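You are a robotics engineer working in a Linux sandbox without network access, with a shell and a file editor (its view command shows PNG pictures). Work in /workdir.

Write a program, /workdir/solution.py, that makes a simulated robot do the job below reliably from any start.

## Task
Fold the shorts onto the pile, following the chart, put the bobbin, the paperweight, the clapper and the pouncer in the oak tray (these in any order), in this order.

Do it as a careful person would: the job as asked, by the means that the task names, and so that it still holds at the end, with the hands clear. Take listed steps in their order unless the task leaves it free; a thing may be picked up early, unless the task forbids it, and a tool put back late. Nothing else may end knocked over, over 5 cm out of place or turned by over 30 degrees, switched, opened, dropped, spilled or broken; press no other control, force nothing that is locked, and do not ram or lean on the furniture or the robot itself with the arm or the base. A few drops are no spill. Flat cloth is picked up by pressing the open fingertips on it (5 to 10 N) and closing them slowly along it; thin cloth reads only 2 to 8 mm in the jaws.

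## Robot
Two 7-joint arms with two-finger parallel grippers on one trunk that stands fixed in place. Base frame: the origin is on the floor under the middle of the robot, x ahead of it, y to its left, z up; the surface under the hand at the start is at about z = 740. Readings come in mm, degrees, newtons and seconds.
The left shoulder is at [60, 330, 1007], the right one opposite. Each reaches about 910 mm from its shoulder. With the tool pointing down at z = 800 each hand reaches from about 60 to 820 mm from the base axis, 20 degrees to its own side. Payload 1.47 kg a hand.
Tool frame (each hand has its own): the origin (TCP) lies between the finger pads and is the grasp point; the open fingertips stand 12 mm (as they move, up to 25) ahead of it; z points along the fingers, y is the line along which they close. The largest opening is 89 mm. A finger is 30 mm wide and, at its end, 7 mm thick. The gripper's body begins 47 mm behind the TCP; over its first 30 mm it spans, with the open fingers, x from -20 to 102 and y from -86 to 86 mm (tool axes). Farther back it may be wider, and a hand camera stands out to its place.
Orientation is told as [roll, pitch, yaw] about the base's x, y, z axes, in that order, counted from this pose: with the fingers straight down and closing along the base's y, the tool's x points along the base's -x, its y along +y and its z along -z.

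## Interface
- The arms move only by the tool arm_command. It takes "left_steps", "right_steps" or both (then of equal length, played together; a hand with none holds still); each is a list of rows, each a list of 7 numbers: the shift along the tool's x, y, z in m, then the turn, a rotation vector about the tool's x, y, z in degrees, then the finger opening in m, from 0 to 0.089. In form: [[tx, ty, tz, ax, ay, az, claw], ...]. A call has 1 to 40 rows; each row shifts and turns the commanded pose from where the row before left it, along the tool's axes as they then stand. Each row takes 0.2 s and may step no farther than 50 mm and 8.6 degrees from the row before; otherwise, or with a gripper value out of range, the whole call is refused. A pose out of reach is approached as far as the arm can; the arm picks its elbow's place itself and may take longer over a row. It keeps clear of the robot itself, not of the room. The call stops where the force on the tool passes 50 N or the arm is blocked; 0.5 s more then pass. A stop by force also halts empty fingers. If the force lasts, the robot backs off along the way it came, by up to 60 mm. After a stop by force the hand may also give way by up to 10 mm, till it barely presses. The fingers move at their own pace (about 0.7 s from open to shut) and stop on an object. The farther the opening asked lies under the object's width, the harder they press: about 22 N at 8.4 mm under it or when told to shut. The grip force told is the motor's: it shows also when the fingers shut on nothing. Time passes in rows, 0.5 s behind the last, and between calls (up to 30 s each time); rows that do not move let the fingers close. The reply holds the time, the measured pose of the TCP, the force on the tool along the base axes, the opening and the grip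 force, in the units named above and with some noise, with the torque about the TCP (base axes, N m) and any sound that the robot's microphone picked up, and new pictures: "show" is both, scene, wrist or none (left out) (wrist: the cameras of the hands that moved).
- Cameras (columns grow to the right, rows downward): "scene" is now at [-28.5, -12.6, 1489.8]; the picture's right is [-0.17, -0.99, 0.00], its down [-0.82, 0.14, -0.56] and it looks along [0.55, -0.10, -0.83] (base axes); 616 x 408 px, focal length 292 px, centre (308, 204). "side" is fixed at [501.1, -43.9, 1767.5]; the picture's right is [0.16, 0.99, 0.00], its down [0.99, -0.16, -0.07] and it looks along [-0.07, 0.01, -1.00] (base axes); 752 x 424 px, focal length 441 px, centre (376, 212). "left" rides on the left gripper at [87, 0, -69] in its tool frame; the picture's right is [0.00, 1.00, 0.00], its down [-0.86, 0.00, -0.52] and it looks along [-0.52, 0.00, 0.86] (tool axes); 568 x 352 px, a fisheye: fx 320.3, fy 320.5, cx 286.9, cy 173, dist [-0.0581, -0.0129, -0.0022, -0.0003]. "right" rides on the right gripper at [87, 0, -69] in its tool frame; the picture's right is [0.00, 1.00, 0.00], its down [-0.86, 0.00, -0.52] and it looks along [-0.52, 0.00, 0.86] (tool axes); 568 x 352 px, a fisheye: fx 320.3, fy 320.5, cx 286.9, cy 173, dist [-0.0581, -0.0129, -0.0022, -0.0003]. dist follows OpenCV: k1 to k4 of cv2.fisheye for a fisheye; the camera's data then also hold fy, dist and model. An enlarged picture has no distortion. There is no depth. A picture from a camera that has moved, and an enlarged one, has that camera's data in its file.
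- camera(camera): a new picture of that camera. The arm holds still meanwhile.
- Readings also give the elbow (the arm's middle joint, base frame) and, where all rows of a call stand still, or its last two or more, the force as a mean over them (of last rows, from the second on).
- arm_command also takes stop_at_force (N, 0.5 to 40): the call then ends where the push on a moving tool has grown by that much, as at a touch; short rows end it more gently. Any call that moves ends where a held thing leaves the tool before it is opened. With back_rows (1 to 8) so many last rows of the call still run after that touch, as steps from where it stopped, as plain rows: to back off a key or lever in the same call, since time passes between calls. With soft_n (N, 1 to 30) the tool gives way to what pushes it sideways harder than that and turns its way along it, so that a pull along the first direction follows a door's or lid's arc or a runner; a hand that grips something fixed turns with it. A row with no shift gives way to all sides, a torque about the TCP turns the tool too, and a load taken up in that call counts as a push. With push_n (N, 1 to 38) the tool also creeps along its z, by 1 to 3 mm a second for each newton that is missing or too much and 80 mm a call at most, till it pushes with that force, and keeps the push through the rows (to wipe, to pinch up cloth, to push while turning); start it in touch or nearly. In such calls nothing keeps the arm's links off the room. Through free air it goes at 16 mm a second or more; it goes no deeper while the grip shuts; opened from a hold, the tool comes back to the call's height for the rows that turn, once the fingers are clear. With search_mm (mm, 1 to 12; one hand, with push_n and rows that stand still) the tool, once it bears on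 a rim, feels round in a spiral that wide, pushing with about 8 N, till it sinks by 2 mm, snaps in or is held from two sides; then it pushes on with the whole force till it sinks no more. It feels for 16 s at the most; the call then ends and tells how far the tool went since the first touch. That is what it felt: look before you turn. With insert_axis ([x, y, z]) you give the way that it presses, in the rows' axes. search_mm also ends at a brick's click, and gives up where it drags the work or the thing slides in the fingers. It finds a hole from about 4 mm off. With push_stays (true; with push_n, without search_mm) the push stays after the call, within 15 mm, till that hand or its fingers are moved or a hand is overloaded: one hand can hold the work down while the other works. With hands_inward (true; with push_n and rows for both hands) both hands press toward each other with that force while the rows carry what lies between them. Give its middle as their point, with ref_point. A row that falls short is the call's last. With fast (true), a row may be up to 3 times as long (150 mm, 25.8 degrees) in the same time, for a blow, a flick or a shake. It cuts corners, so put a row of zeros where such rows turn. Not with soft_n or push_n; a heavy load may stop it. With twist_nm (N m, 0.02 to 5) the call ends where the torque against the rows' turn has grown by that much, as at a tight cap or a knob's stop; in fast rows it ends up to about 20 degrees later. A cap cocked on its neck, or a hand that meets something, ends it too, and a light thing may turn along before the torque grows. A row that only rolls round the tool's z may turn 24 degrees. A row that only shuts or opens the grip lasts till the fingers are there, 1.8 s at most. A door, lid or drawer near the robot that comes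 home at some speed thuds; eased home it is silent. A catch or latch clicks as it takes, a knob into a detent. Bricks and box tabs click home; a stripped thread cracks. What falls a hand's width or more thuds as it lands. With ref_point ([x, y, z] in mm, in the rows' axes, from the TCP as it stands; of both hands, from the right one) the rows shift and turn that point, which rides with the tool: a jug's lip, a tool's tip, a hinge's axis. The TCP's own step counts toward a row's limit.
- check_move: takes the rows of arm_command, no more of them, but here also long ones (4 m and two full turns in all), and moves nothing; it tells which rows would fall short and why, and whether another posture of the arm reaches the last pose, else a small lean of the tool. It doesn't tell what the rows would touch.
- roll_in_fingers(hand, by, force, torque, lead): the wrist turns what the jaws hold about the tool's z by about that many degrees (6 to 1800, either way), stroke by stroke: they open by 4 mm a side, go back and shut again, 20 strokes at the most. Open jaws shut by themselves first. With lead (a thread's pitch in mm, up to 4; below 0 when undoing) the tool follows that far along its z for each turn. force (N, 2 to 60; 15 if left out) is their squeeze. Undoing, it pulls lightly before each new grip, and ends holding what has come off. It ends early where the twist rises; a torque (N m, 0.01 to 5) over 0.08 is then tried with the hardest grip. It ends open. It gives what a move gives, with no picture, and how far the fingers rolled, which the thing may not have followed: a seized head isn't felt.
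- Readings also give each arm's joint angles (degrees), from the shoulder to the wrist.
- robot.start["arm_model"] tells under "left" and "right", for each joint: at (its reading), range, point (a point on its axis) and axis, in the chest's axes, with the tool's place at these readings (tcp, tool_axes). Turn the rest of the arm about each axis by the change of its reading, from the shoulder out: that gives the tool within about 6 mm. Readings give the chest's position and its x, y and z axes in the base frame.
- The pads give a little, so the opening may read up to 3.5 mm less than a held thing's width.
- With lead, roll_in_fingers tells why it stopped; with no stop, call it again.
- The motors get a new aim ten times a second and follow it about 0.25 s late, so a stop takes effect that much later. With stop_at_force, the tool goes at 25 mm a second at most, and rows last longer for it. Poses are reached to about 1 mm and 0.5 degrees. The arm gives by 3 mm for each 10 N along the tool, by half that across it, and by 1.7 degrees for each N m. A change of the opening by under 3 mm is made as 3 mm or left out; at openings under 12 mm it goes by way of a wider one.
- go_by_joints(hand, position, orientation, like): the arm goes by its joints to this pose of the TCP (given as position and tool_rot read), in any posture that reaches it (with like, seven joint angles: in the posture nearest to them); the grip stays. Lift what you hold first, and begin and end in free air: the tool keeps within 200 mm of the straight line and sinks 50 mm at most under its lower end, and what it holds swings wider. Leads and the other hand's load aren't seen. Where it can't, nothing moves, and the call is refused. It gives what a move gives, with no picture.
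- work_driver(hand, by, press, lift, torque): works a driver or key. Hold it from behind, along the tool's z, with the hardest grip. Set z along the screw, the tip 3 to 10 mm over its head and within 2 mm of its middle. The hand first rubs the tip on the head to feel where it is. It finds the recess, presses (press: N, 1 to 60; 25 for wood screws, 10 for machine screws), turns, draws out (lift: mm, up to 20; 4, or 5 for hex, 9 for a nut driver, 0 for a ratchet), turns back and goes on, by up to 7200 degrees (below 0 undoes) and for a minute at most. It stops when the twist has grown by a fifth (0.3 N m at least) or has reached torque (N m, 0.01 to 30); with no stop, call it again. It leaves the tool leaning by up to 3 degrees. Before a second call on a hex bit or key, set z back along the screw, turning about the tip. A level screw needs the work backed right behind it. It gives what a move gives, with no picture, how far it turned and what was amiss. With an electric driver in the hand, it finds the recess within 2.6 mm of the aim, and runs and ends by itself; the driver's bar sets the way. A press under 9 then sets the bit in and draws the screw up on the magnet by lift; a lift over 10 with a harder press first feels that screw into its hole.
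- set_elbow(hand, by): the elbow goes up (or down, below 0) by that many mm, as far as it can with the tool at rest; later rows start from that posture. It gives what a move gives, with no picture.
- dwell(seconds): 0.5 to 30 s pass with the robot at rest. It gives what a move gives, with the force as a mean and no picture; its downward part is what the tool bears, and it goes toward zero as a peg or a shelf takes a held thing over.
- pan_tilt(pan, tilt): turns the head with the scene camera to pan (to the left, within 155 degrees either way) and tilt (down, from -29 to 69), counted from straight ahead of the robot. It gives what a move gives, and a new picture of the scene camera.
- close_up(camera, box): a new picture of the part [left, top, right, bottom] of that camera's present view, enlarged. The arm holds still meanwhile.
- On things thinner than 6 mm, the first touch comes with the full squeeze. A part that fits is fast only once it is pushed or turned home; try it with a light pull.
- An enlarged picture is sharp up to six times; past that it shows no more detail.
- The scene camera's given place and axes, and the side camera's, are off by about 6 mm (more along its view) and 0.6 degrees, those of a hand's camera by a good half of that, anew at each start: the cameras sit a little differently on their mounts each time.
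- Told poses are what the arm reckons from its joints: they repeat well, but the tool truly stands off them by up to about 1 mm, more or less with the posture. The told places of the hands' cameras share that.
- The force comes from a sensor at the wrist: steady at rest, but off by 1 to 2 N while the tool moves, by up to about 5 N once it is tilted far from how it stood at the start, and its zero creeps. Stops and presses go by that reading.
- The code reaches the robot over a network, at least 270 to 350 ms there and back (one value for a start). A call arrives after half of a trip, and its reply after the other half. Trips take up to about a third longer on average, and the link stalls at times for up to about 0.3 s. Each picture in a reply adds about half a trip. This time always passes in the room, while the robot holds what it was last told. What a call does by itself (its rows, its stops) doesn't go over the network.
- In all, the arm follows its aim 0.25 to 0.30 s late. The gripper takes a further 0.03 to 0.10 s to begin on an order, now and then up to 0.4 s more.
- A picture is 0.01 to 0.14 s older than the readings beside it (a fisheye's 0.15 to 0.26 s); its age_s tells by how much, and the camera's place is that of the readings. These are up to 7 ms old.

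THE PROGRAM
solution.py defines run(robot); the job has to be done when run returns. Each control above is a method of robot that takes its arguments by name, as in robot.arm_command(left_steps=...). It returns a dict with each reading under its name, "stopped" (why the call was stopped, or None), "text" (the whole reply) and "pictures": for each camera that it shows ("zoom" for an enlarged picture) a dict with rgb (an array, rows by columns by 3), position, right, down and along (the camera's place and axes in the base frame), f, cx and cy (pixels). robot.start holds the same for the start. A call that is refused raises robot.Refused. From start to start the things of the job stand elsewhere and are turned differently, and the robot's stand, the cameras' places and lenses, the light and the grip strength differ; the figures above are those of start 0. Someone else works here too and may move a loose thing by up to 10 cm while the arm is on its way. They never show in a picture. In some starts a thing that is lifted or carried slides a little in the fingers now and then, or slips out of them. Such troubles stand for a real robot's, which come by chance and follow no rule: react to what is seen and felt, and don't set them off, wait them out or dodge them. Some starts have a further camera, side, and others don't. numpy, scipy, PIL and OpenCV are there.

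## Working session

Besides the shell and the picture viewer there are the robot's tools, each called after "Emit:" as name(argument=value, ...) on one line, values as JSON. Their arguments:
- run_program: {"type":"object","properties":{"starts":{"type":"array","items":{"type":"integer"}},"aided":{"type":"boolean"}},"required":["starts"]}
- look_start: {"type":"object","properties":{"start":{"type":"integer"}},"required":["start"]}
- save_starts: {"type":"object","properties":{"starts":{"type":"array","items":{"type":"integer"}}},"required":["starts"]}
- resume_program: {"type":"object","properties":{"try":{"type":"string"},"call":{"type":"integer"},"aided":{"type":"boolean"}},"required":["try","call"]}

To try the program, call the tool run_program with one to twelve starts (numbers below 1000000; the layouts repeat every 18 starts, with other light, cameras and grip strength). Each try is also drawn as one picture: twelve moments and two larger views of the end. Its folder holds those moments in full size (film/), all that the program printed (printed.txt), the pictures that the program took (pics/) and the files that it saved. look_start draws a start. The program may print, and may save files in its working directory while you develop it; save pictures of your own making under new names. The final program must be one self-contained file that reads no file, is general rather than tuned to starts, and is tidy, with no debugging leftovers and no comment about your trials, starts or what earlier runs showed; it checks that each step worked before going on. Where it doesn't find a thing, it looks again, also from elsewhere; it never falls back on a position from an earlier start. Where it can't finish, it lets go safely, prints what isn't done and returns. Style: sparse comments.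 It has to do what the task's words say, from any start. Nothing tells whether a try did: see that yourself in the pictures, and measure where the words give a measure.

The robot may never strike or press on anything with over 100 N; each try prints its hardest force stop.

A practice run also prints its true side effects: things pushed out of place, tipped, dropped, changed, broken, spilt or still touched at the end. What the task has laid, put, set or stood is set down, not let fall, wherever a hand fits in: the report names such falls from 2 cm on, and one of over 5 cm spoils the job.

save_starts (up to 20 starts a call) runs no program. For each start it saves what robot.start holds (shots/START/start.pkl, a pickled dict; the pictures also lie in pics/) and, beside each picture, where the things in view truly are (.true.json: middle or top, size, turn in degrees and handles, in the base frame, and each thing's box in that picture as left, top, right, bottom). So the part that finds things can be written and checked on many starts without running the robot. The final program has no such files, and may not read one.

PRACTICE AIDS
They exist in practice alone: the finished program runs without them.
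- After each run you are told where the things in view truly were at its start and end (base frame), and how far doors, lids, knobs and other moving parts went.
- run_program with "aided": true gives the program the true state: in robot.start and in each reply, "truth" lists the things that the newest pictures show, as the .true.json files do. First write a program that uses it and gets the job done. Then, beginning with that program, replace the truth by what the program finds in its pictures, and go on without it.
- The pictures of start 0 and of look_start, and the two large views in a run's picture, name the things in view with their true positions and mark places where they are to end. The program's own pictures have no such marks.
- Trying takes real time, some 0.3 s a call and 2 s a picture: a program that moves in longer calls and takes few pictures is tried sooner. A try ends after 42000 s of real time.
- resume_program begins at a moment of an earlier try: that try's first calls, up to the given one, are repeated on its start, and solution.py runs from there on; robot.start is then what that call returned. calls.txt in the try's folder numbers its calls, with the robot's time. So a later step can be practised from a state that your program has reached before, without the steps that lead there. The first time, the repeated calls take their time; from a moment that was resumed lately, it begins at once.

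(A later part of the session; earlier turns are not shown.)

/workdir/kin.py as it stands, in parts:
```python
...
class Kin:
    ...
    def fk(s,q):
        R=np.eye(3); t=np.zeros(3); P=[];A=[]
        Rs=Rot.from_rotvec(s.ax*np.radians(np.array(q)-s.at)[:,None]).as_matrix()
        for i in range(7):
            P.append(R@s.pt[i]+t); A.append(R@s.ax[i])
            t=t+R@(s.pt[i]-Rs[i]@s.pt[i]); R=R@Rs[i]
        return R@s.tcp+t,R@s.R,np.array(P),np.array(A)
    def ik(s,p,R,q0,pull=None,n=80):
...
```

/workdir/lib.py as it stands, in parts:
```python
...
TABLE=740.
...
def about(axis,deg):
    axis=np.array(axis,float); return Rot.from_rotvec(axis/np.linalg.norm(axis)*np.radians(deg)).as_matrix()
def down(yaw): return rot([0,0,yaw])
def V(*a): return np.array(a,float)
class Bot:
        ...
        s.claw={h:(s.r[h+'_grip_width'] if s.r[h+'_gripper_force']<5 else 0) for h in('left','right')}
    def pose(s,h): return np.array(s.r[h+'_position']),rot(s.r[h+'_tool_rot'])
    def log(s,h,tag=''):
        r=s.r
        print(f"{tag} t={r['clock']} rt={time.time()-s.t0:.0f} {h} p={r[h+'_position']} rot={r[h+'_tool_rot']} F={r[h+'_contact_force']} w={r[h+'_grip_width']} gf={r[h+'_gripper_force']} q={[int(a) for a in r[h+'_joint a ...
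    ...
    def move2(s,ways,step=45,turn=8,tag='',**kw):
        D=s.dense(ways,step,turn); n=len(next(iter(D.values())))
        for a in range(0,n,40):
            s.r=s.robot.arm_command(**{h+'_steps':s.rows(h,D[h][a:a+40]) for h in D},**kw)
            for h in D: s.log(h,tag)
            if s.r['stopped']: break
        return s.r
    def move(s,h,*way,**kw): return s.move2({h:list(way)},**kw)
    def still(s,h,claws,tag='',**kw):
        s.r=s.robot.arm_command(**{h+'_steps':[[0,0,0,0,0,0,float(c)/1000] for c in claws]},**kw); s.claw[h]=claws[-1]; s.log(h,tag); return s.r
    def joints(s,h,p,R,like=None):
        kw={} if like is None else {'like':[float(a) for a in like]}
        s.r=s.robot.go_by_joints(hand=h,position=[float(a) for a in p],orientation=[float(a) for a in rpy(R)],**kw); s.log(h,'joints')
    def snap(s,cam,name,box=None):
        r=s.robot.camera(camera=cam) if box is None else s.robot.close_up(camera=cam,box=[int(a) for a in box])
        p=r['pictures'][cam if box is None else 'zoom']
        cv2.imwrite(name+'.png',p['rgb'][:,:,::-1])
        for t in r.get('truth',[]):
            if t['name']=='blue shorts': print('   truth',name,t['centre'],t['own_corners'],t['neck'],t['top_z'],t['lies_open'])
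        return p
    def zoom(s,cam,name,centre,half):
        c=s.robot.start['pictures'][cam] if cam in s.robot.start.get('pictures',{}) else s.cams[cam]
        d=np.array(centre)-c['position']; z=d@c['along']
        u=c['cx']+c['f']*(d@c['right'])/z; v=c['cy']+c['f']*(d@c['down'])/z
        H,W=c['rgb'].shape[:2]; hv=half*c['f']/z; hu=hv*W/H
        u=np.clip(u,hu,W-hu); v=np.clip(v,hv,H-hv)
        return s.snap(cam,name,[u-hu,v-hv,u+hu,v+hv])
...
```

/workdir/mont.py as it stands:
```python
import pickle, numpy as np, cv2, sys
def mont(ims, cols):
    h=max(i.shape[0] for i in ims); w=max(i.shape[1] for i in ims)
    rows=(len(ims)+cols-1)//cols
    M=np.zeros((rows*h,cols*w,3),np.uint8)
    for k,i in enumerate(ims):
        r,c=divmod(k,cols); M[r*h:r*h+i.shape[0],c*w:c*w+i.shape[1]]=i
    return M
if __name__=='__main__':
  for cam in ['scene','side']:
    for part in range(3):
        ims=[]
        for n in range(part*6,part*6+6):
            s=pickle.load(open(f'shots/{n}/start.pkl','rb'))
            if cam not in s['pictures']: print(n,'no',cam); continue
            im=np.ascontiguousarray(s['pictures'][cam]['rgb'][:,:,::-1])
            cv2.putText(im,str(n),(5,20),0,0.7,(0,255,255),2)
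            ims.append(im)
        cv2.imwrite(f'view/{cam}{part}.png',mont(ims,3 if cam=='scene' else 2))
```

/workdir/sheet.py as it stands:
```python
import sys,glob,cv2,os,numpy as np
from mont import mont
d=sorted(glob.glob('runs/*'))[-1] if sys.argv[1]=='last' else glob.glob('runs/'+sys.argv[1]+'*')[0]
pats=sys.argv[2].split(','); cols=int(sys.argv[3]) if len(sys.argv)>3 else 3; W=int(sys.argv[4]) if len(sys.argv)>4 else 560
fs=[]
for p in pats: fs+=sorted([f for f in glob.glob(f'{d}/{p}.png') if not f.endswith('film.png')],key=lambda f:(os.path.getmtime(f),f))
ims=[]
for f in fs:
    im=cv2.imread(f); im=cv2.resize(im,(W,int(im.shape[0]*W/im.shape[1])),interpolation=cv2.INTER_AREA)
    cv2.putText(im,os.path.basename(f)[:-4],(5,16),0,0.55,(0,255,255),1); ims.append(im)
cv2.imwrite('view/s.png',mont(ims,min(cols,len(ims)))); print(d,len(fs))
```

View /workdir/view/s.png

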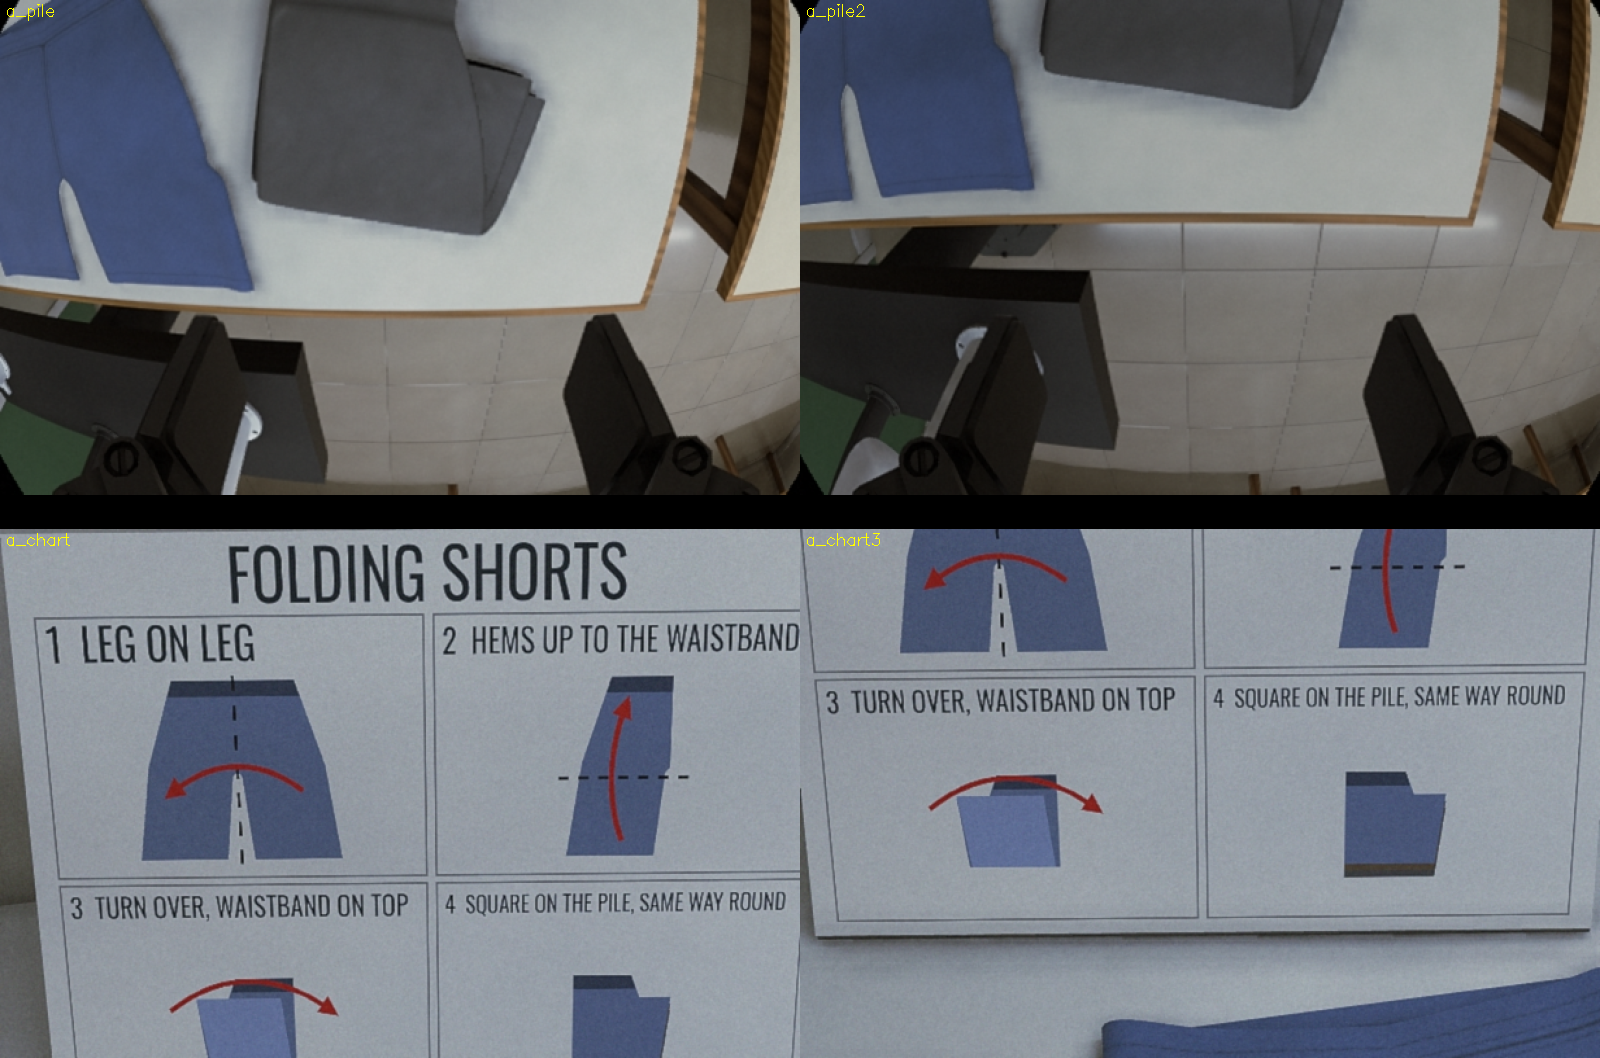

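```bash
cd /workdir; cat >> lib.py <<'E'
def project(c,P):
    d=np.asarray(P,float)-c['position']
    x,y,z=d@np.array(c['right']),d@np.array(c['down']),d@np.array(c['along'])
    if c.get('model')=='fisheye':
        r=np.hypot(x,y)+1e-9; a=np.arctan2(r,z); k=c['dist']
        s=a*(1+k[0]*a**2+k[1]*a**4+k[2]*a**6+k[3]*a**8)/r
        s=np.where(a<1.2,s,1e3)
        return np.stack([c['cx']+c['f']*x*s,c['cy']+c['fy']*y*s],-1)
    z=np.maximum(z,1e-3)
    return np.stack([c['cx']+c['f']*x/z,c['cy']+c['f']*y/z],-1)
def ortho(c,x0,x1,y0,y1,z,res=1.0,grid=50):
    xs=np.arange(x1,x0,-res); ys=np.arange(y1,y0,-res)
    P=np.stack([*np.meshgrid(xs,ys,indexing='ij'),np.full((len(xs),len(ys)),float(z))],-1)
    uv=(project(c,P)-0.5).astype(np.float32)
    im=cv2.remap(np.ascontiguousarray(c['rgb'][:,:,::-1]),uv[...,0],uv[...,1],cv2.INTER_LINEAR)
    if grid:
        o=im.copy()
        for x in range(int(np.ceil(x0/grid))*grid,int(x1),grid):
            r=int((x1-x)/res); cv2.line(o,(0,r),(o.shape[1],r),(0,255,0),1); cv2.putText(im,str(x),(0,r-2),0,0.35,(0,0,255),1); cv2.putText(o,str(x),(0,r-2),0,0.35,(0,0,255),1)
        for y in range(int(np.ceil(y0/grid))*grid,int(y1),grid):
            r=int((y1-y)/res); cv2.line(o,(r,0),(r,o.shape[0]),(0,255,0),1); cv2.putText(im,str(y),(r+2,im.shape[0]-4),0,0.35,(0,0,255),1); cv2.putText(o,str(y),(r+2,im.shape[0]-4),0,0.35,(0,0,255),1)
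        im=cv2.addWeighted(im,0.8,o,0.2,0)
    return im
def load(f):
    import json
    c=json.load(open(f[:-4]+'.json')); c['rgb']=cv2.imread(f)[:,:,::-1].copy()
    for k in('position','right','down','along'): c[k]=np.array(c[k])
    return c
E
ls runs/003_start0/pics | head -30; python3 -c "
from lib import *
from mont import mont
a=ortho(load('runs/002_start0/pics/004_zoom.png'),270,700,-470,70,744,0.6)
b=ortho(load('runs/003_start0/pics/002_right.png'),300,700,-780,-420,765,0.6) if 0 else ortho(load('shots/1/pics/000_side.png'),250,680,-820,-440,765,0.6)
cv2.imwrite('view/s.png',mont([a,b],2))
"; grep -o '"name": "folded grey shorts[^}]*' shots/*/pics/000_side.true.json | cut -c1-170 | head -20
```

```text
000_left.json
000_left.png
000_right.json
000_right.png
000_scene.json
000_scene.png
000_side.json
000_side.png
002_right.json
002_right.png
005_right.json
005_right.png
007_zoom.json
007_zoom.png
008_zoom.json
008_zoom.png
009_zoom.json
009_zoom.png
013_right.json
013_right.png
017_right.json
017_right.png
020_right.json
020_right.png
022_right.json
022_right.png
023_zoom.json
023_zoom.png
026_zoom.json
026_zoom.png
shots/0/pics/000_side.true.json:"name": "folded grey shorts", "centre": [497.0, -600.0, 763.0], "size": [242.0, 219.0, 15.0], "yaw": -100.0, "tilt": 0, "foot_top_z": [755
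shots/0/pics/000_side.true.json:"name": "folded grey shorts", "centre": [496.0, -588.0, 747.0], "size": [242.0, 219.0, 15.0], "yaw": -102.0, "tilt": 0, "foot_top_z": [737
```

View /workdir/view/s.png

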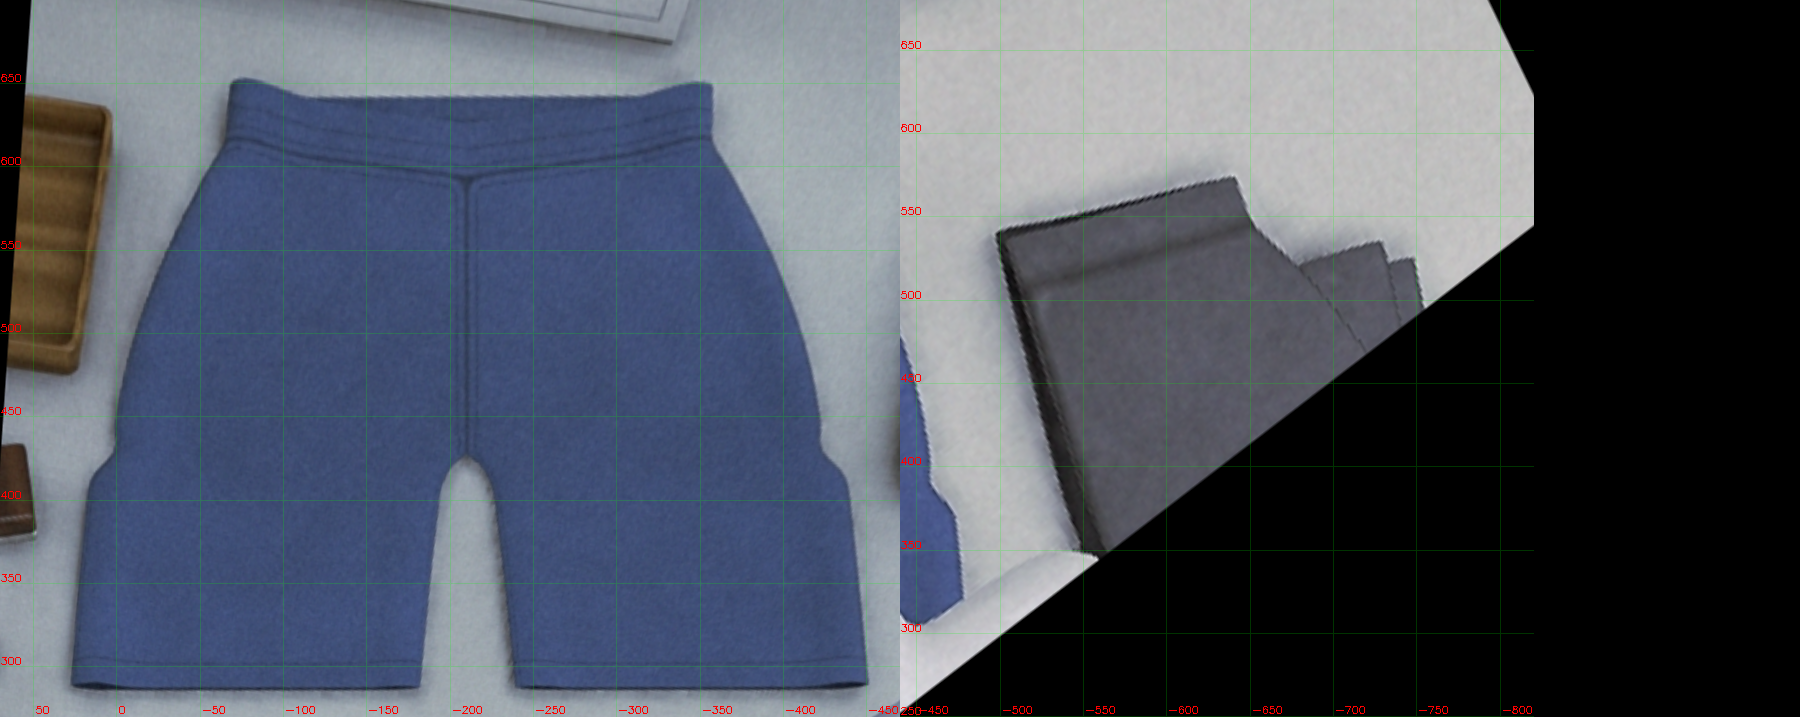

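```bash
cd /workdir; cat > reach.py <<'E'
from kin import *
from lib import about,down,V
s=pickle.load(open('shots/2/start.pkl','rb'))
k=Kin(s,'left')
def best(x,yaw,tilt_axis,tilt):
    R=about(tilt_axis,tilt)@down(yaw) if tilt else down(yaw)
    q=None
    for j7 in(0,-90,90):
        q2,e=k.ik(V(x,0,760),R,[40,40,0,90,0,50,j7])
        if e<1: q=q2;break
    if q is None: return None
    y=0
    while True:
        q2,e=k.ik(V(x,y-10,760),R,q)
        if e>1: break
        q=q2;y-=10
    return y,q.round()
for x in (270,420):
  print('x',x)
  for t in (0,15,30,45):
    print(' close y, pitch',t,best(x,180,[0,-1,0],t))
  for t in (10,20,30):
    print(' close y, roll',t,best(x,180,[-1,0,0],t))
  for t in (15,25,35,45):
    print(' diag',t,best(x,135,[-1,-1,0],t), ' close x',best(x,90,[-1,0,0],t))
E
python3 reach.py
```

```text
x 270
 close y, pitch 0 (-360, array([73., 73., -1., 35.,  1., 72., 73.]))
 close y, pitch 15 (-380, array([80., 80., -8., 25., -7., 72., 80.]))
 close y, pitch 30 (-380, array([ 90.,  74., -21.,  41., -10.,  63.,  89.]))
 close y, pitch 45 (-390, array([ 94.,  87., -41.,  26.,  -4.,  69.,  93.]))
 close y, roll 10 (-400, array([74., 73., -1., 38.,  5., 59., 71.]))
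 close y, roll 20 (-440, array([76., 78., -9., 32., 17., 51., 67.]))
 close y, roll 30 (-470, array([ 79.,  81., -15.,  33.,  32.,  40.,  60.]))
 diag 15 (-420, array([78., 82., -6., 23., -3., 62., 33.]))  close x (-420, array([ 71.,  75.,   6.,  36.,  -2.,  54., -17.]))
 diag 25 (-450, array([ 82.,  85., -19.,  23.,   5.,  52.,  36.]))  close x (-460, array([ 73.,  85.,   3.,  23.,   5.,  49., -20.]))
 diag 35 (-470, array([ 91.,  86., -44.,  33.,  27.,  40.,  35.]))  close x (-480, array([ 76.,  79.,  -4.,  38.,  24.,  31., -31.]))
 diag 45 (-490, array([ 91.,  96., -65.,  23.,  39.,  36.,  42.]))  close x (-500, array([ 74.,  83.,   3.,  36.,  27.,  19., -39.]))
x 420
 close y, pitch 0 (-300, array([61., 80., -3., 23.,  3., 77., 60.]))
 close y, pitch 15 (-330, array([ 69.,  78., -12.,  30.,  -2.,  66.,  67.]))
 close y, pitch 30 (-350, array([ 77.,  80., -26.,  33.,  -3.,  60.,  75.]))
 close y, pitch 45 (-360, array([ 86.,  85., -47.,  36.,   3.,  55.,  83.]))
 close y, roll 10 (-340, array([61., 78., -3., 29.,  8., 65., 58.]))
 close y, roll 20 (-370, array([61., 74., -2., 40., 15., 50., 53.]))
 close y, roll 30 (-410, array([62., 84., -3., 25., 23., 46., 50.]))
 diag 15 (-360, array([65., 75., -3., 37., -2., 54., 20.]))  close x (-360, array([ 58.,  80.,  11.,  27.,  -3.,  60., -30.]))
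 diag 25 (-400, array([ 70.,  82., -15.,  29.,   6.,  47.,  22.]))  close x (-390, array([ 57.,  77.,  10.,  37.,   4.,  45., -35.]))
 diag 35 (-420, array([ 78.,  81., -31.,  40.,  21.,  31.,  21.]))  close x (-420, array([ 58.,  81.,  12.,  33.,  11.,  36., -41.]))
 diag 45 (-440, array([ 83.,  89., -48.,  38.,  38.,  23.,  21.]))  close x (-440, array([ 56.,  84.,  20.,  34.,  15.,  26., -50.]))
```

```bash
cd /workdir; cat >> lib.py <<'E'
def pinch(b,grips,w=44,push=6,tag='',back=1.0):
    # grips: hand -> (inner finger xy, outward dir, R)
    pre={h:V(*(np.array(p)+np.array(o)*w/2),0) for h,(p,o,R) in grips.items()}
    b.move2({h:[(pre[h]+V(0,0,790),grips[h][2],w),(pre[h]+V(0,0,769),)] for h in grips},step=30,tag=tag+'down')
    b.r=b.robot.arm_command(**{h+'_steps':[[0,0,0,0,0,0,w/1000]]*2 for h in grips},push_n=push)
    for h in grips: b.log(h,tag+'press')
    rows={}
    for h,(p,o,R) in grips.items():
        ws=list(np.linspace(w,12,7))+[0]
        rows[h+'_steps']=[[*map(float,R.T@V(*o,0)*(c-a)/2000*back),0,0,0,float(c)/1000] for a,c in zip(ws,ws[1:])]+[[0,0,0,0,0,0,0]]
        b.claw[h]=0
    b.r=b.robot.arm_command(**rows,push_n=push)
    for h in grips: b.log(h,tag+'close')
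E
cat > e2.py <<'E'
def run(robot):
    b=Bot(robot)
    x0,yc=303,-100
    C=V(x0+182,yc,743)
    b.joints('left',V(x0+20,yc-100,900),down(180),like=[60,30,0,100,0,60,60])
    b.move('right',(V(x0+330,yc-146,900),down(-15)))
    pinch(b,{'left':((x0+18,yc-240+28),(0,-1),down(180)),'right':((x0+346,yc-147+28),(0,-1),down(-15))},tag='f1 ')
    b.snap('left','a_l'); b.snap('right','a_r'); b.zoom('scene','a_s',C,260)
    pl,_=b.pose('left'); pr,_=b.pose('right')
    rl,rr=yc-pl[1],yc-pr[1]
    def at(a):
        a=np.radians(a); s=np.sin(a); c=np.cos(a)
        return {h:V(p[0],yc-r*c-(8*(1-c)/2),p[2]+0.85*r*s+10*(1-c)/2) for h,p,r in(('left',pl,rl),('right',pr,rr))}
    def arc(angs):
        b.move2({h:[(at(a)[h],) for a in angs] for h in('left','right')},tag='arc')
    arc([4,10,20,30,40,50,60,70,80,90]); b.zoom('scene','b_s',C,260)
    arc([100,110,120,130,140,150,160,168,175,180]); b.zoom('scene','c_s',C,260); b.snap('left','c_l'); b.snap('right','c_r')
    b.move2({h:[(b.pose(h)[0]+V(0,0,1),None,30),(b.pose(h)[0]+V(0,0,3),None,30),(b.pose(h)[0]+V(0,5,20),),(b.pose(h)[0]+V(0,5,60),)] for h in('left','right')},tag='rel')
    b.move2({'left':[(V(350,300,950),down(-90))],'right':[(V(450,-350,950),)]},turn=8.5)
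    b.zoom('scene','d_s',C,260); b.zoom('side','d_t',C,260)
E
cat lib.py e2.py > solution.py
```

```text
(no output)
```

Emit:
run_program(starts=[6], aided=true)

```text
start 6: the program ran to its end; ended at 30 s after 18 calls; force stops 0; side effects: none; picture: runs/004_start6/film.png
truly, at the start (base frame, mm): blue shorts middle [484.0, -100.0, 743.0], its own corners (two of the hem, then the upper outer ends) [[303.0, 140.0, 748.0], [303.0, -340.0, 748.0], [667.0, -248.0, 748.0], [666.0, 45.0, 752.0]], the middle of its top edge [667.0, -100.0, 742.0], 100% lying open; bobbin middle [385.0, 346.0, 760.0], turned -13.0 degrees; hem tray top [636.0, 224.0, 744.0], turned 13.0 degrees; paperweight middle [486.0, 402.0, 758.0], turned -41.0 degrees; clapper middle [315.0, 399.0, 756.0], turned 79.0 degrees; pouncer middle [443.0, 270.0, 753.0], turned 169.0 degrees; oak tray middle [636.0, 224.0, 752.0], turned 13.0 degrees
truly, at the end (base frame, mm): blue shorts middle [488.0, 14.0, 746.0], its own corners (two of the hem, then the upper outer ends) [[304.0, 142.0, 742.0], [311.0, 147.0, 751.0], [663.0, 39.0, 775.0], [667.0, 42.0, 748.0]], the middle of its top edge [666.0, -90.0, 757.0], 52% lying open; bobbin middle [385.0, 346.0, 760.0], turned -13.0 degrees; hem tray top [636.0, 224.0, 744.0], turned 13.0 degrees; paperweight middle [486.0, 402.0, 758.0], turned -41.0 degrees; clapper middle [315.0, 399.0, 756.0], turned 79.0 degrees; pouncer middle [443.0, 270.0, 753.0], turned 169.0 degrees; folded grey shorts middle [490.0, -506.0, 763.0], turned -81.0 degrees; folded grey shorts middle [487.0, -503.0, 747.0], turned -84.0 degrees; oak tray middle [636.0, 224.0, 752.0], turned 13.0 degrees; folding chart middle [841.0, -208.0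, 873.0], turned -93.0 degrees
 0.98
   truth a_s [484.0, -100.0, 743.0] [[304.0, 141.0, 746.0], [304.0, -315.0, 745.0], [665.0, -226.0, 750.0], [667.0, 41.0, 751.0]] [667.0, -103.0, 742.0] 759.0 0.98
arc t=17.4 rt=184 left p=[322.8, -244.6, 898.9] rot=[0.0, 0.0, 180.0] F=[0.2, -0.2, -0.4] w=2.9 gf=4.1 q=[63, 35, 2, 79, -1, 65, 66]  ['left hand out of reach, approached as far as the arm can: row 6 (row 6: the arm would meet the other arm; short by 9.0 mm and 0.0 degrees)']
arc t=17.4 rt=184 right p=[649.4, -178.1, 841.7] rot=[0.0, 0.2, -14.8] F=[-0.6, -0.3, -0.3] w=4.3 gf=27.9 q=[2, 35, 14, 90, -10, 56, -144]  ['left hand out of reach, approached as far as the arm can: row 6 (row 6: the arm would meet the other arm; short by 9.0 mm and 0.0 degrees)']
   truth b_s [485.0, -89.0, 765.0] [[304.0, 141.0, 746.0], [305.0, -245.0, 877.0], [664.0, -183.0, 825.0], [667.0, 41.0, 751.0]] [667.0, -103.0, 742.0] 888.0 0.83
arc t=21.5 rt=249 left p=[321.4, 106.2, 778.0] rot=[0.0, -0.1, 180.0] F=[0.3, -0.2, 1.2] w=2.9 gf=4.6 q=[46, 0, -6, 154, 0, 25, 40]  
arc t=21.5 rt=249 right p=[651.3, 12.6, 778.2] rot=[0.0, 0.2, -14.8] F=[-0.7, 0.2, 1.1] w=4.3 gf=28.0 q=[21, 57, 15, 63, -14, 61, -128]  
   truth c_s [487.0, 10.0, 747.0] [[304.0, 142.0, 743.0], [303.0, 106.0, 756.0], [665.0, 8.0, 761.0], [667.0, 41.0, 749.0]] [666.0, -89.0, 757.0] 771.0 0.5
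   truth c_l [487.0, 10.0, 747.0] [[304.0, 142.0, 743.0], [303.0, 106.0, 756.0], [665.0, 8.0, 760.0], [667.0, 41.0, 749.0]] [666.0, -89.0, 757.0] 771.0 0.5
   truth c_r [487.0, 10.0, 747.0] [[304.0, 142.0, 743.0], [303.0, 106.0, 756.0], [665.0, 8.0, 760.0], [667.0, 41.0, 749.0]] [666.0, -89.0, 757.0] 771.0 0.5
rel t=25.3 rt=306 left p=[320.9, 111.3, 837.4] rot=[0.0, 0.0, 180.0] F=[-0.1, -0.1, -0.2] w=30.0 gf=0.0 q=[50, -12, -10, 153, -3, 38, 42]  
rel t=25.3 rt=306 right p=[651.1, 18.2, 835.7] rot=[-0.1, 0.2, -14.8] F=[0.2, 0.0, 0.1] w=30.4 gf=0.1 q=[21, 53, 16, 59, -14, 68, -128]  
 t=29.1 rt=314 left p=[349.8, 300.2, 949.4] rot=[0.2, -0.2, -89.9] F=[0.2, 0.0, 0.0] w=30.0 gf=0.0 q=[17, -36, -10, 151, -6, 64, 101]  
 t=29.1 rt=314 right p=[449.3, -349.8, 950.9] rot=[0.0, 0.3, -14.8] F=[0.2, 0.0, -0.2] w=30.4 gf=0.0 q=[-11, -14, 8, 134, 2, 60, -170]  
   truth d_s [488.0, 14.0, 746.0] [[304.0, 142.0, 742.0], [311.0, 147.0, 751.0], [663.0, 39.0, 775.0], [667.0, 42.0, 748.0]] [666.0, -90.0, 757.0] 775.0 0.52
   truth d_t [488.0, 14.0, 746.0] [[304.0, 142.0, 742.0], [311.0, 147.0, 751.0], [663.0, 39.0, 775.0], [667.0, 42.0, 748.0]] [666.0, -90.0, 757.0] 775.0 0.52
```

```bash
cd /workdir; python3 sheet.py last '?_*'; head -14 $(ls -d runs/* | tail -1)/printed.txt | cut -c1-200
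```

```text
runs/004_start6 9
joints t=3.4 rt=10 left p=[322.7, -200.4, 899.6] rot=[0.0, -0.1, 179.9] F=[-0.1, 0.2, -0.5] w=88.8 gf=0.1 q=[62, 26, 1, 92, 0, 61, 64]  
 t=6.6 rt=18 right p=[632.6, -245.4, 901.6] rot=[0.0, -0.2, -15.1] F=[0.1, 0.0, -0.1] w=88.8 gf=0.0 q=[9, 24, -1, 96, 0, 59, -156]  
f1 down t=9.0 rt=31 left p=[321.7, -334.1, 769.1] rot=[0.1, 0.0, -179.9] F=[0.4, 0.0, -0.4] w=43.9 gf=0.0 q=[67, 67, 2, 44, -1, 67, 69]  
f1 down t=9.0 rt=31 right p=[649.2, -241.0, 768.9] rot=[-0.1, 0.3, -15.1] F=[-0.2, -0.1, 0.2] w=43.6 gf=0.1 q=[10, 38, -1, 96, 1, 45, -157]  
f1 press t=10.2 rt=46 left p=[321.5, -334.1, 766.3] rot=[0.2, 0.0, -179.9] F=[-0.2, -0.2, 3.9] w=43.9 gf=0.9 q=[67, 67, 2, 45, -1, 67, 69]  
f1 press t=10.2 rt=46 right p=[649.9, -240.8, 765.6] rot=[0.0, 0.2, -15.0] F=[-1.1, -0.1, 3.6] w=43.9 gf=0.2 q=[9, 39, -1, 96, 1, 44, -157]  
f1 close t=12.8 rt=92 left p=[321.5, -314.3, 767.7] rot=[0.6, 0.5, 180.0] F=[1.0, -1.5, 5.3] w=3.1 gf=4.1 q=[66, 59, 1, 59, -2, 60, 68]  
f1 close t=12.8 rt=92 right p=[651.0, -220.9, 766.9] rot=[0.1, -0.1, -14.9] F=[-0.4, -2.6, 7.8] w=4.3 gf=28.1 q=[11, 39, -1, 95, 1, 45, -155]  
   truth a_l [484.0, -100.0, 743.0] [[304.0, 141.0, 746.0], [303.0, -315.0, 745.0], [665.0, -226.0, 750.0], [667.0, 41.0, 751.0]] [667.0, -103.0, 742.0] 759.0 0.98
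   truth a_r [484.0, -100.0, 743.0] [[304.0, 141.0, 746.0], [304.0, -315.0, 745.0], [665.0, -226.0, 750.0], [667.0, 41.0, 751.0]] [667.0, -103.0, 742.0] 759.0 0.98
   truth a_s [484.0, -100.0, 743.0] [[304.0, 141.0, 746.0], [304.0, -315.0, 745.0], [665.0, -226.0, 750.0], [667.0, 41.0, 751.0]] [667.0, -103.0, 742.0] 759.0 0.98
arc t=17.4 rt=184 left p=[322.8, -244.6, 898.9] rot=[0.0, 0.0, 180.0] F=[0.2, -0.2, -0.4] w=2.9 gf=4.1 q=[63, 35, 2, 79, -1, 65, 66]  ['left hand out of reach, approached as far as the arm can: row 6 
arc t=17.4 rt=184 right p=[649.4, -178.1, 841.7] rot=[0.0, 0.2, -14.8] F=[-0.6, -0.3, -0.3] w=4.3 gf=27.9 q=[2, 35, 14, 90, -10, 56, -144]  ['left hand out of reach, approached as far as the arm can: 
   truth b_s [485.0, -89.0, 765.0] [[304.0, 141.0, 746.0], [305.0, -245.0, 877.0], [664.0, -183.0, 825.0], [667.0, 41.0, 751.0]] [667.0, -103.0, 742.0] 888.0 0.83
```

View /workdir/view/s.png

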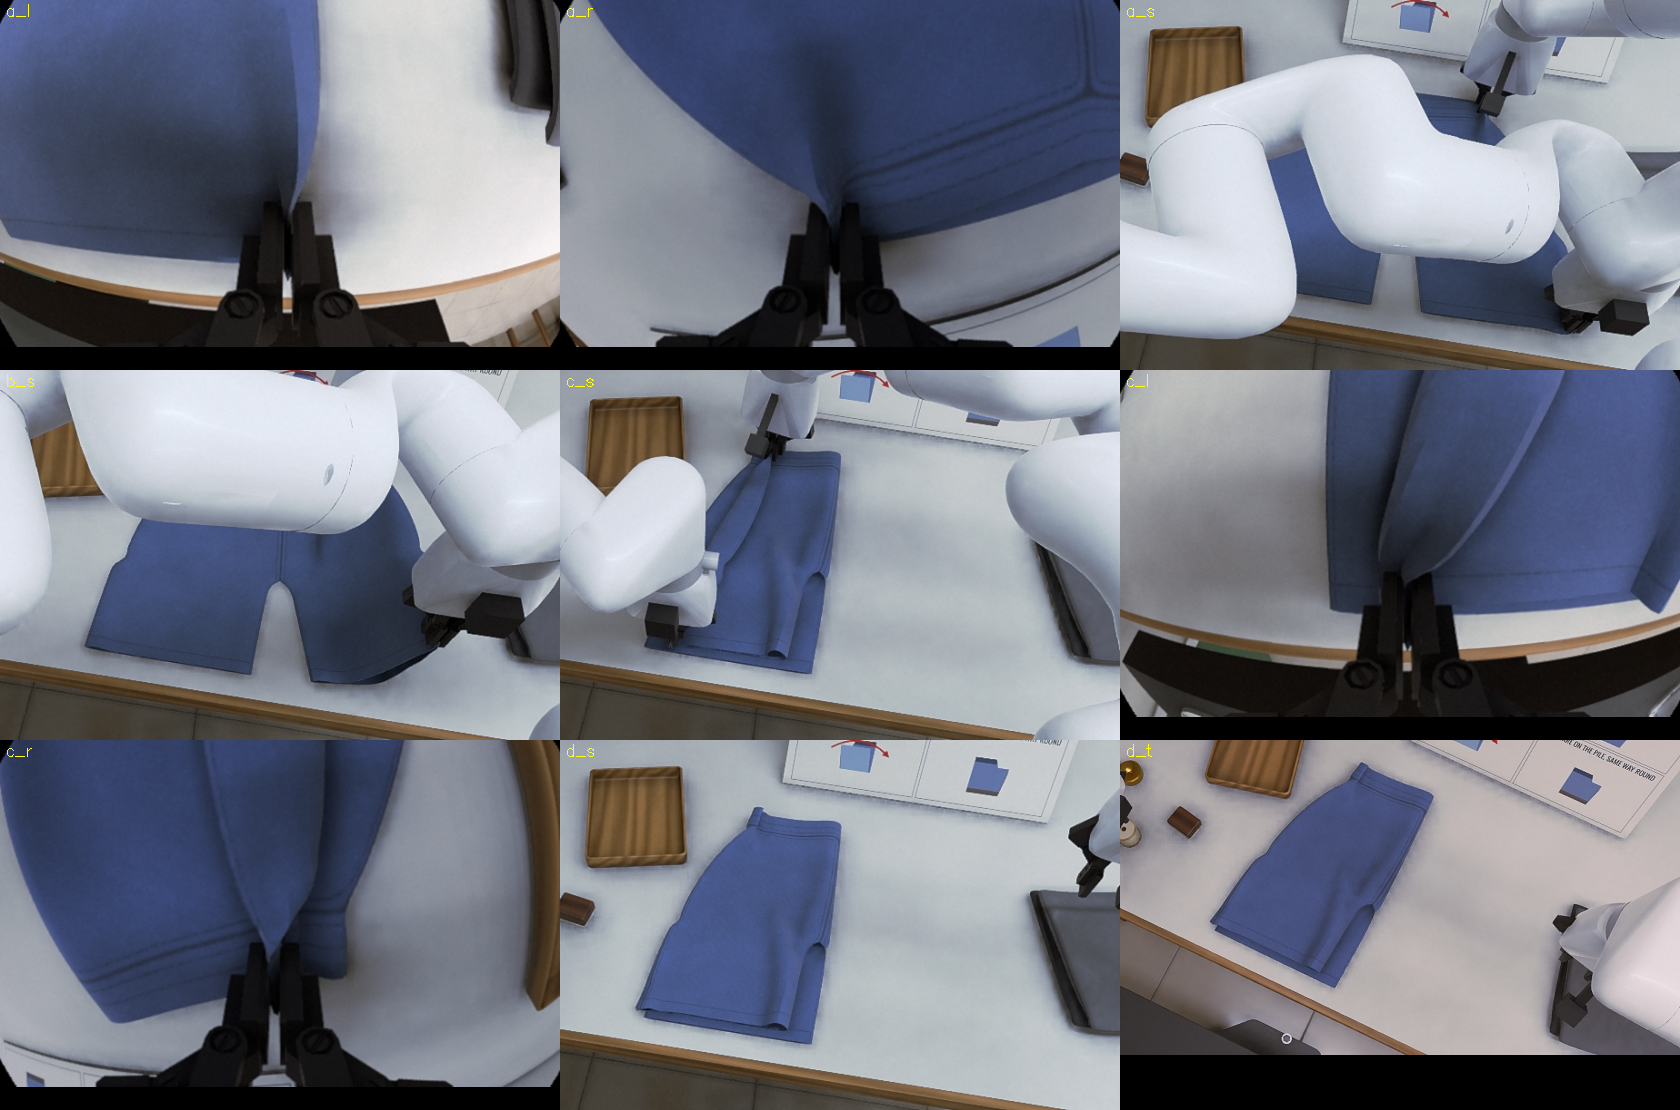

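```bash
cd /workdir; cat > clear.py <<'E'
from kin import *
from lib import about,down,V
s=pickle.load(open('shots/2/start.pkl','rb'))
K={h:Kin(s,h) for h in('left','right')}
def chain(h,q):
    t,R,P,A=K[h].fk(q)
    pts=[P[0]-V(0,0,260),P[0],P[2],P[3],P[4],P[6],t-R[:,2]*50]
    return np.concatenate([np.linspace(a,b,12) for a,b in zip(pts,pts[1:])])
def gap(ql,qr):
    a,b=chain('left',ql),chain('right',qr); d=np.linalg.norm(a[:,None]-b[None],axis=2)
    i,j=np.unravel_index(d.argmin(),d.shape); return round(d.min()),int(i//12),int(j//12)
if __name__=='__main__':
  print(gap([63,35,2,79,-1,65,66],[2,35,14,90,-10,56,-144]),gap([67,67,2,45,-1,67,69],[9,39,-1,96,1,44,-157]))
  for x0,yc,ytcp in((403,-250,-400),(253,-250,-450),(303,-300,-440),(353,-250,-425),(303,-100,-320)):
    print(x0,yc)
    for sw in(0,50):
      ql=[75,80,-10,35,10,40,20]; qr=[-sw/2,50,sw,70,-sw/2,60,-160]
      out=[]
      for f in np.linspace(0,1,9):
        yl=np.interp(f,[0,.5,1],[ytcp,yc,yc+215]); zl=np.interp(f,[0,.5,1],[765,965,775])
        Rl=about([-1,-1+min(1,2*f),0],np.interp(f,[0,.5,1],[30,40,5]))@down(135+90*f)
        pr=V(x0+346,np.interp(f,[0,1],[yc-120,yc+120]),np.interp(f,[0,.5,1],[765,880,775]))
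        ql,e1=K['left'].ik(V(x0+20,yl,zl),Rl,ql); qr,e2=K['right'].ik(pr,about([0,-1,0],10)@down(-15),qr)
        out.append((gap(ql,qr)[0],int(e1),int(e2),int(qr[6])))
      print('  sw',sw,out)
E
python3 clear.py
```

```text
(120, 4, 3) (148, 3, 3)
403 -250
  sw 0 [(206, 0, 0, -168), (184, 0, 0, -165), (166, 0, 0, -162), (154, 0, 0, -159), (149, 0, 0, -157), (174, 0, 0, -154), (194, 0, 0, -151), (214, 0, 0, -148), (232, 0, 0, -145)]
  sw 50 [(206, 0, 0, -149), (194, 0, 0, -147), (188, 0, 0, -145), (186, 0, 0, -143), (178, 0, 0, -141), (207, 0, 0, -138), (228, 0, 0, -135), (244, 0, 0, -132), (260, 0, 0, -130)]
253 -250
  sw 0 [(128, 0, 0, -170), (151, 0, 0, -165), (178, 0, 0, -161), (191, 0, 0, -157), (186, 0, 0, -153), (209, 0, 0, -149), (231, 0, 0, -144), (250, 0, 0, -140), (268, 0, 0, -135)]
  sw 50 [(128, 0, 0, -142), (151, 0, 0, -141), (181, 0, 0, -140), (214, 0, 0, -139), (214, 0, 0, -138), (243, 0, 0, -131), (265, 0, 0, -124), (284, 0, 0, -118), (300, 0, 0, -113)]
303 -300
  sw 0 [(173, 0, 0, -174), (184, 0, 0, -170), (199, 0, 0, -167), (179, 0, 0, -163), (164, 0, 0, -159), (188, 0, 0, -155), (211, 0, 0, -151), (232, 0, 0, -147), (252, 0, 0, -143)]
  sw 50 [(173, 0, 0, -149), (190, 0, 0, -147), (209, 0, 0, -146), (205, 0, 0, -144), (195, 0, 0, -142), (222, 0, 0, -137), (245, 0, 0, -132), (265, 0, 0, -127), (283, 0, 0, -122)]
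353 -250
  sw 0 [(207, 0, 0, -168), (205, 0, 0, -165), (183, 0, 0, -162), (169, 0, 0, -159), (164, 0, 0, -156), (188, 0, 0, -152), (209, 0, 0, -149), (228, 0, 0, -146), (247, 0, 0, -142)]
  sw 50 [(217, 0, 0, -146), (211, 0, 0, -144), (203, 0, 0, -142), (201, 0, 0, -140), (198, 0, 0, -138), (225, 0, 0, -134), (245, 0, 0, -130), (262, 0, 0, -127), (278, 0, 0, -123)]
303 -100
  sw 0 [(215, 0, 0, -150), (224, 0, 0, -147), (211, 0, 0, -144), (210, 0, 0, -141), (212, 0, 0, -139), (235, 0, 0, -135), (251, 0, 0, -132), (265, 0, 0, -130), (278, 0, 0, -127)]
  sw 50 [(215, 0, 0, -127), (244, 0, 0, -126), (243, 0, 0, -124), (243, 0, 0, -123), (243, 0, 0, -122), (268, 0, 0, -118), (284, 0, 0, -115), (295, 0, 0, -112), (304, 0, 0, -110)]
```

```bash
cd /workdir; python3 - <<'E'
s=open('lib.py').read()
s=s.replace("            if s.r['stopped']: break\n","            if any('reach' in k for k in s.r): raise SystemExit('reach')\n            if s.r['stopped']: break\n")
s=s.replace("        for t in r.get('truth',[]):\n","        for t in r.get('truth',[]):\n            if t['name']=='blue shorts': s.sh=t\n")
s=s[:s.index('def pinch(')]+'''
def tip_z(R,w):
    """TCP height at which the lowest fingertip corner meets the table"""
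    ahead=26.5-14*(w/89)**3
    return TABLE-R[2,2]*ahead+abs(R[2,0])*11
def pinch(b,grips,w=44,push=6,tag='',back=1.0):
    pre={}
    for h,(p,o,R) in grips.items():
        c=V(*(np.array(p)+np.array(o)*w/2),0)-R[:,2]*V(1,1,0)*20; c[2]=tip_z(R,w); pre[h]=c
    b.move2({h:[(pre[h]+V(0,0,30),grips[h][2],w)] for h in grips},tag=tag+'over')
    b.move2({h:[(pre[h]+V(0,0,3),)] for h in grips},step=14,tag=tag+'down')
    b.r=b.robot.arm_command(**{h+'_steps':[[0,0,0,0,0,0,w/1000]]*2 for h in grips},push_n=push)
    for h in grips: b.log(h,tag+'press')
    rows={}
    for h,(p,o,R) in grips.items():
        ws=list(np.linspace(w,14,6))+[0]
        rows[h+'_steps']=[[*map(float,R.T@V(*o,0)*(c-a)/2000*back),0,0,0,float(c)/1000] for a,c in zip(ws,ws[1:])]+[[0,0,0,0,0,0,0]]
        b.claw[h]=0
    b.r=b.robot.arm_command(**rows,push_n=push)
    for h in grips: b.log(h,tag+'close')
'''
open('lib.py','w').write(s)
E
cat > e3.py <<'E'
def run(robot):
    b=Bot(robot)
    x0,yc=403,-250
    C=V(x0+182,yc,743)
    p=V(x0+50,yc-240+55,0); Rr=down(90)
    b.joints('right',p+V(0,0,850),Rr,like=[-20,0,0,120,0,50,70])
    b.move('right',(p+V(0,0,790),Rr,50),(p+V(0,0,766),),step=20)
    b.still('right',[50,50],push_n=3)
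    q=b.pose('right')[0]
    b.move('right',(q+V(0,75,0),),(q+V(0,75,10),),(q+V(0,75,60),),step=20,tag='slide')
    Rw=about([0,-1,0],10)@down(-15)
    b.joints('right',V(x0+330,yc-140,900),Rw,like=[-25,50,50,70,-25,60,-150])
    b.zoom('scene','a0_s',C,260)
    H=np.array(b.sh['own_corners'][1][:2]); W=np.array(b.sh['own_corners'][2][:2]); HL=np.array(b.sh['own_corners'][0][:2]);WL=np.array(b.sh['own_corners'][3][:2])
    Rl=about([-1,-1,0],30)@down(135); o=V(-1,-1)/2**.5
    b.joints('left',V(H[0],H[1]+60,860),Rl,like=[70,70,-10,45,10,40,20])
    g=H-o*36
    pinch(b,{'left':(g,o,Rl),'right':(W+V(-18,28),(0,-1),Rw)},w=50,tag='f1 ')
    b.snap('left','a_l'); b.snap('right','a_r')
    pl,_=b.pose('left'); pr,_=b.pose('right')
    tl=pl+Rl[:,2]*22; tr=pr+Rw[:,2]*22
    ways={'left':[],'right':[]}
    el=V(HL[0]+25,HL[1]-25,756); er=V(WL[0]-18,WL[1]-26,757)
    K=[(0,tl,tr,30,135),(1,tl+V(0,3,25),tr+V(0,3,15),30,135),(2,V(x0+25,yc-90,740+150),V(tr[0],yc-70,740+80),38,160),(3,V(x0+25,yc-25,740+200),V(tr[0],yc-20,740+112),40,175),
       (4,V(x0+25,yc+28,740+195),V(tr[0],yc+20,740+112),35,190),(5,V(x0+25,yc+120,740+115),V(tr[0],yc+80,740+75),20,210),(6,el+V(0,-12,15),er+V(0,-8,12),5,225),(7,el,er,0,225)]
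    for k,a,c,t,yaw in K[1:]:
        R=about([-1,-1 if k<2 else -0.4 if k==2 else 0,0],t)@down(yaw)
        ways['left'].append((a-R[:,2]*22,R)); ways['right'].append((c-Rw[:,2]*22,Rw))
    b.move2({h:w[:4] for h,w in ways.items()},step=35,tag='arc'); b.zoom('scene','b_s',C,260)
    b.move2({h:w[4:] for h,w in ways.items()},step=35,tag='arc'); b.zoom('scene','c_s',C,260); b.snap('left','c_l'); b.snap('right','c_r')
    out={'left':V(-.7,.7,0),'right':V(0,1,0)}
    b.move2({h:[(b.pose(h)[0]+V(0,0,1),None,24),(b.pose(h)[0]+V(0,0,3),None,24),(b.pose(h)[0]+out[h]*20+V(0,0,12),),(b.pose(h)[0]+out[h]*30+V(0,0,30),),(b.pose(h)[0]+out[h]*30+V(0,0,70),)] for h in('left','right')},tag='rel')
    b.move2({'left':[(V(380,200,950),down(-90))],'right':[(V(450,-400,950),)]},turn=8.5)
    b.zoom('scene','d_s',C,260); b.zoom('side','d_t',C,260)
    b.joints('right',V(450,-400,950),down(90),like=[-10,0,0,120,0,50,80])
E
cat lib.py e3.py > solution.py
```

```text
(no output)
```

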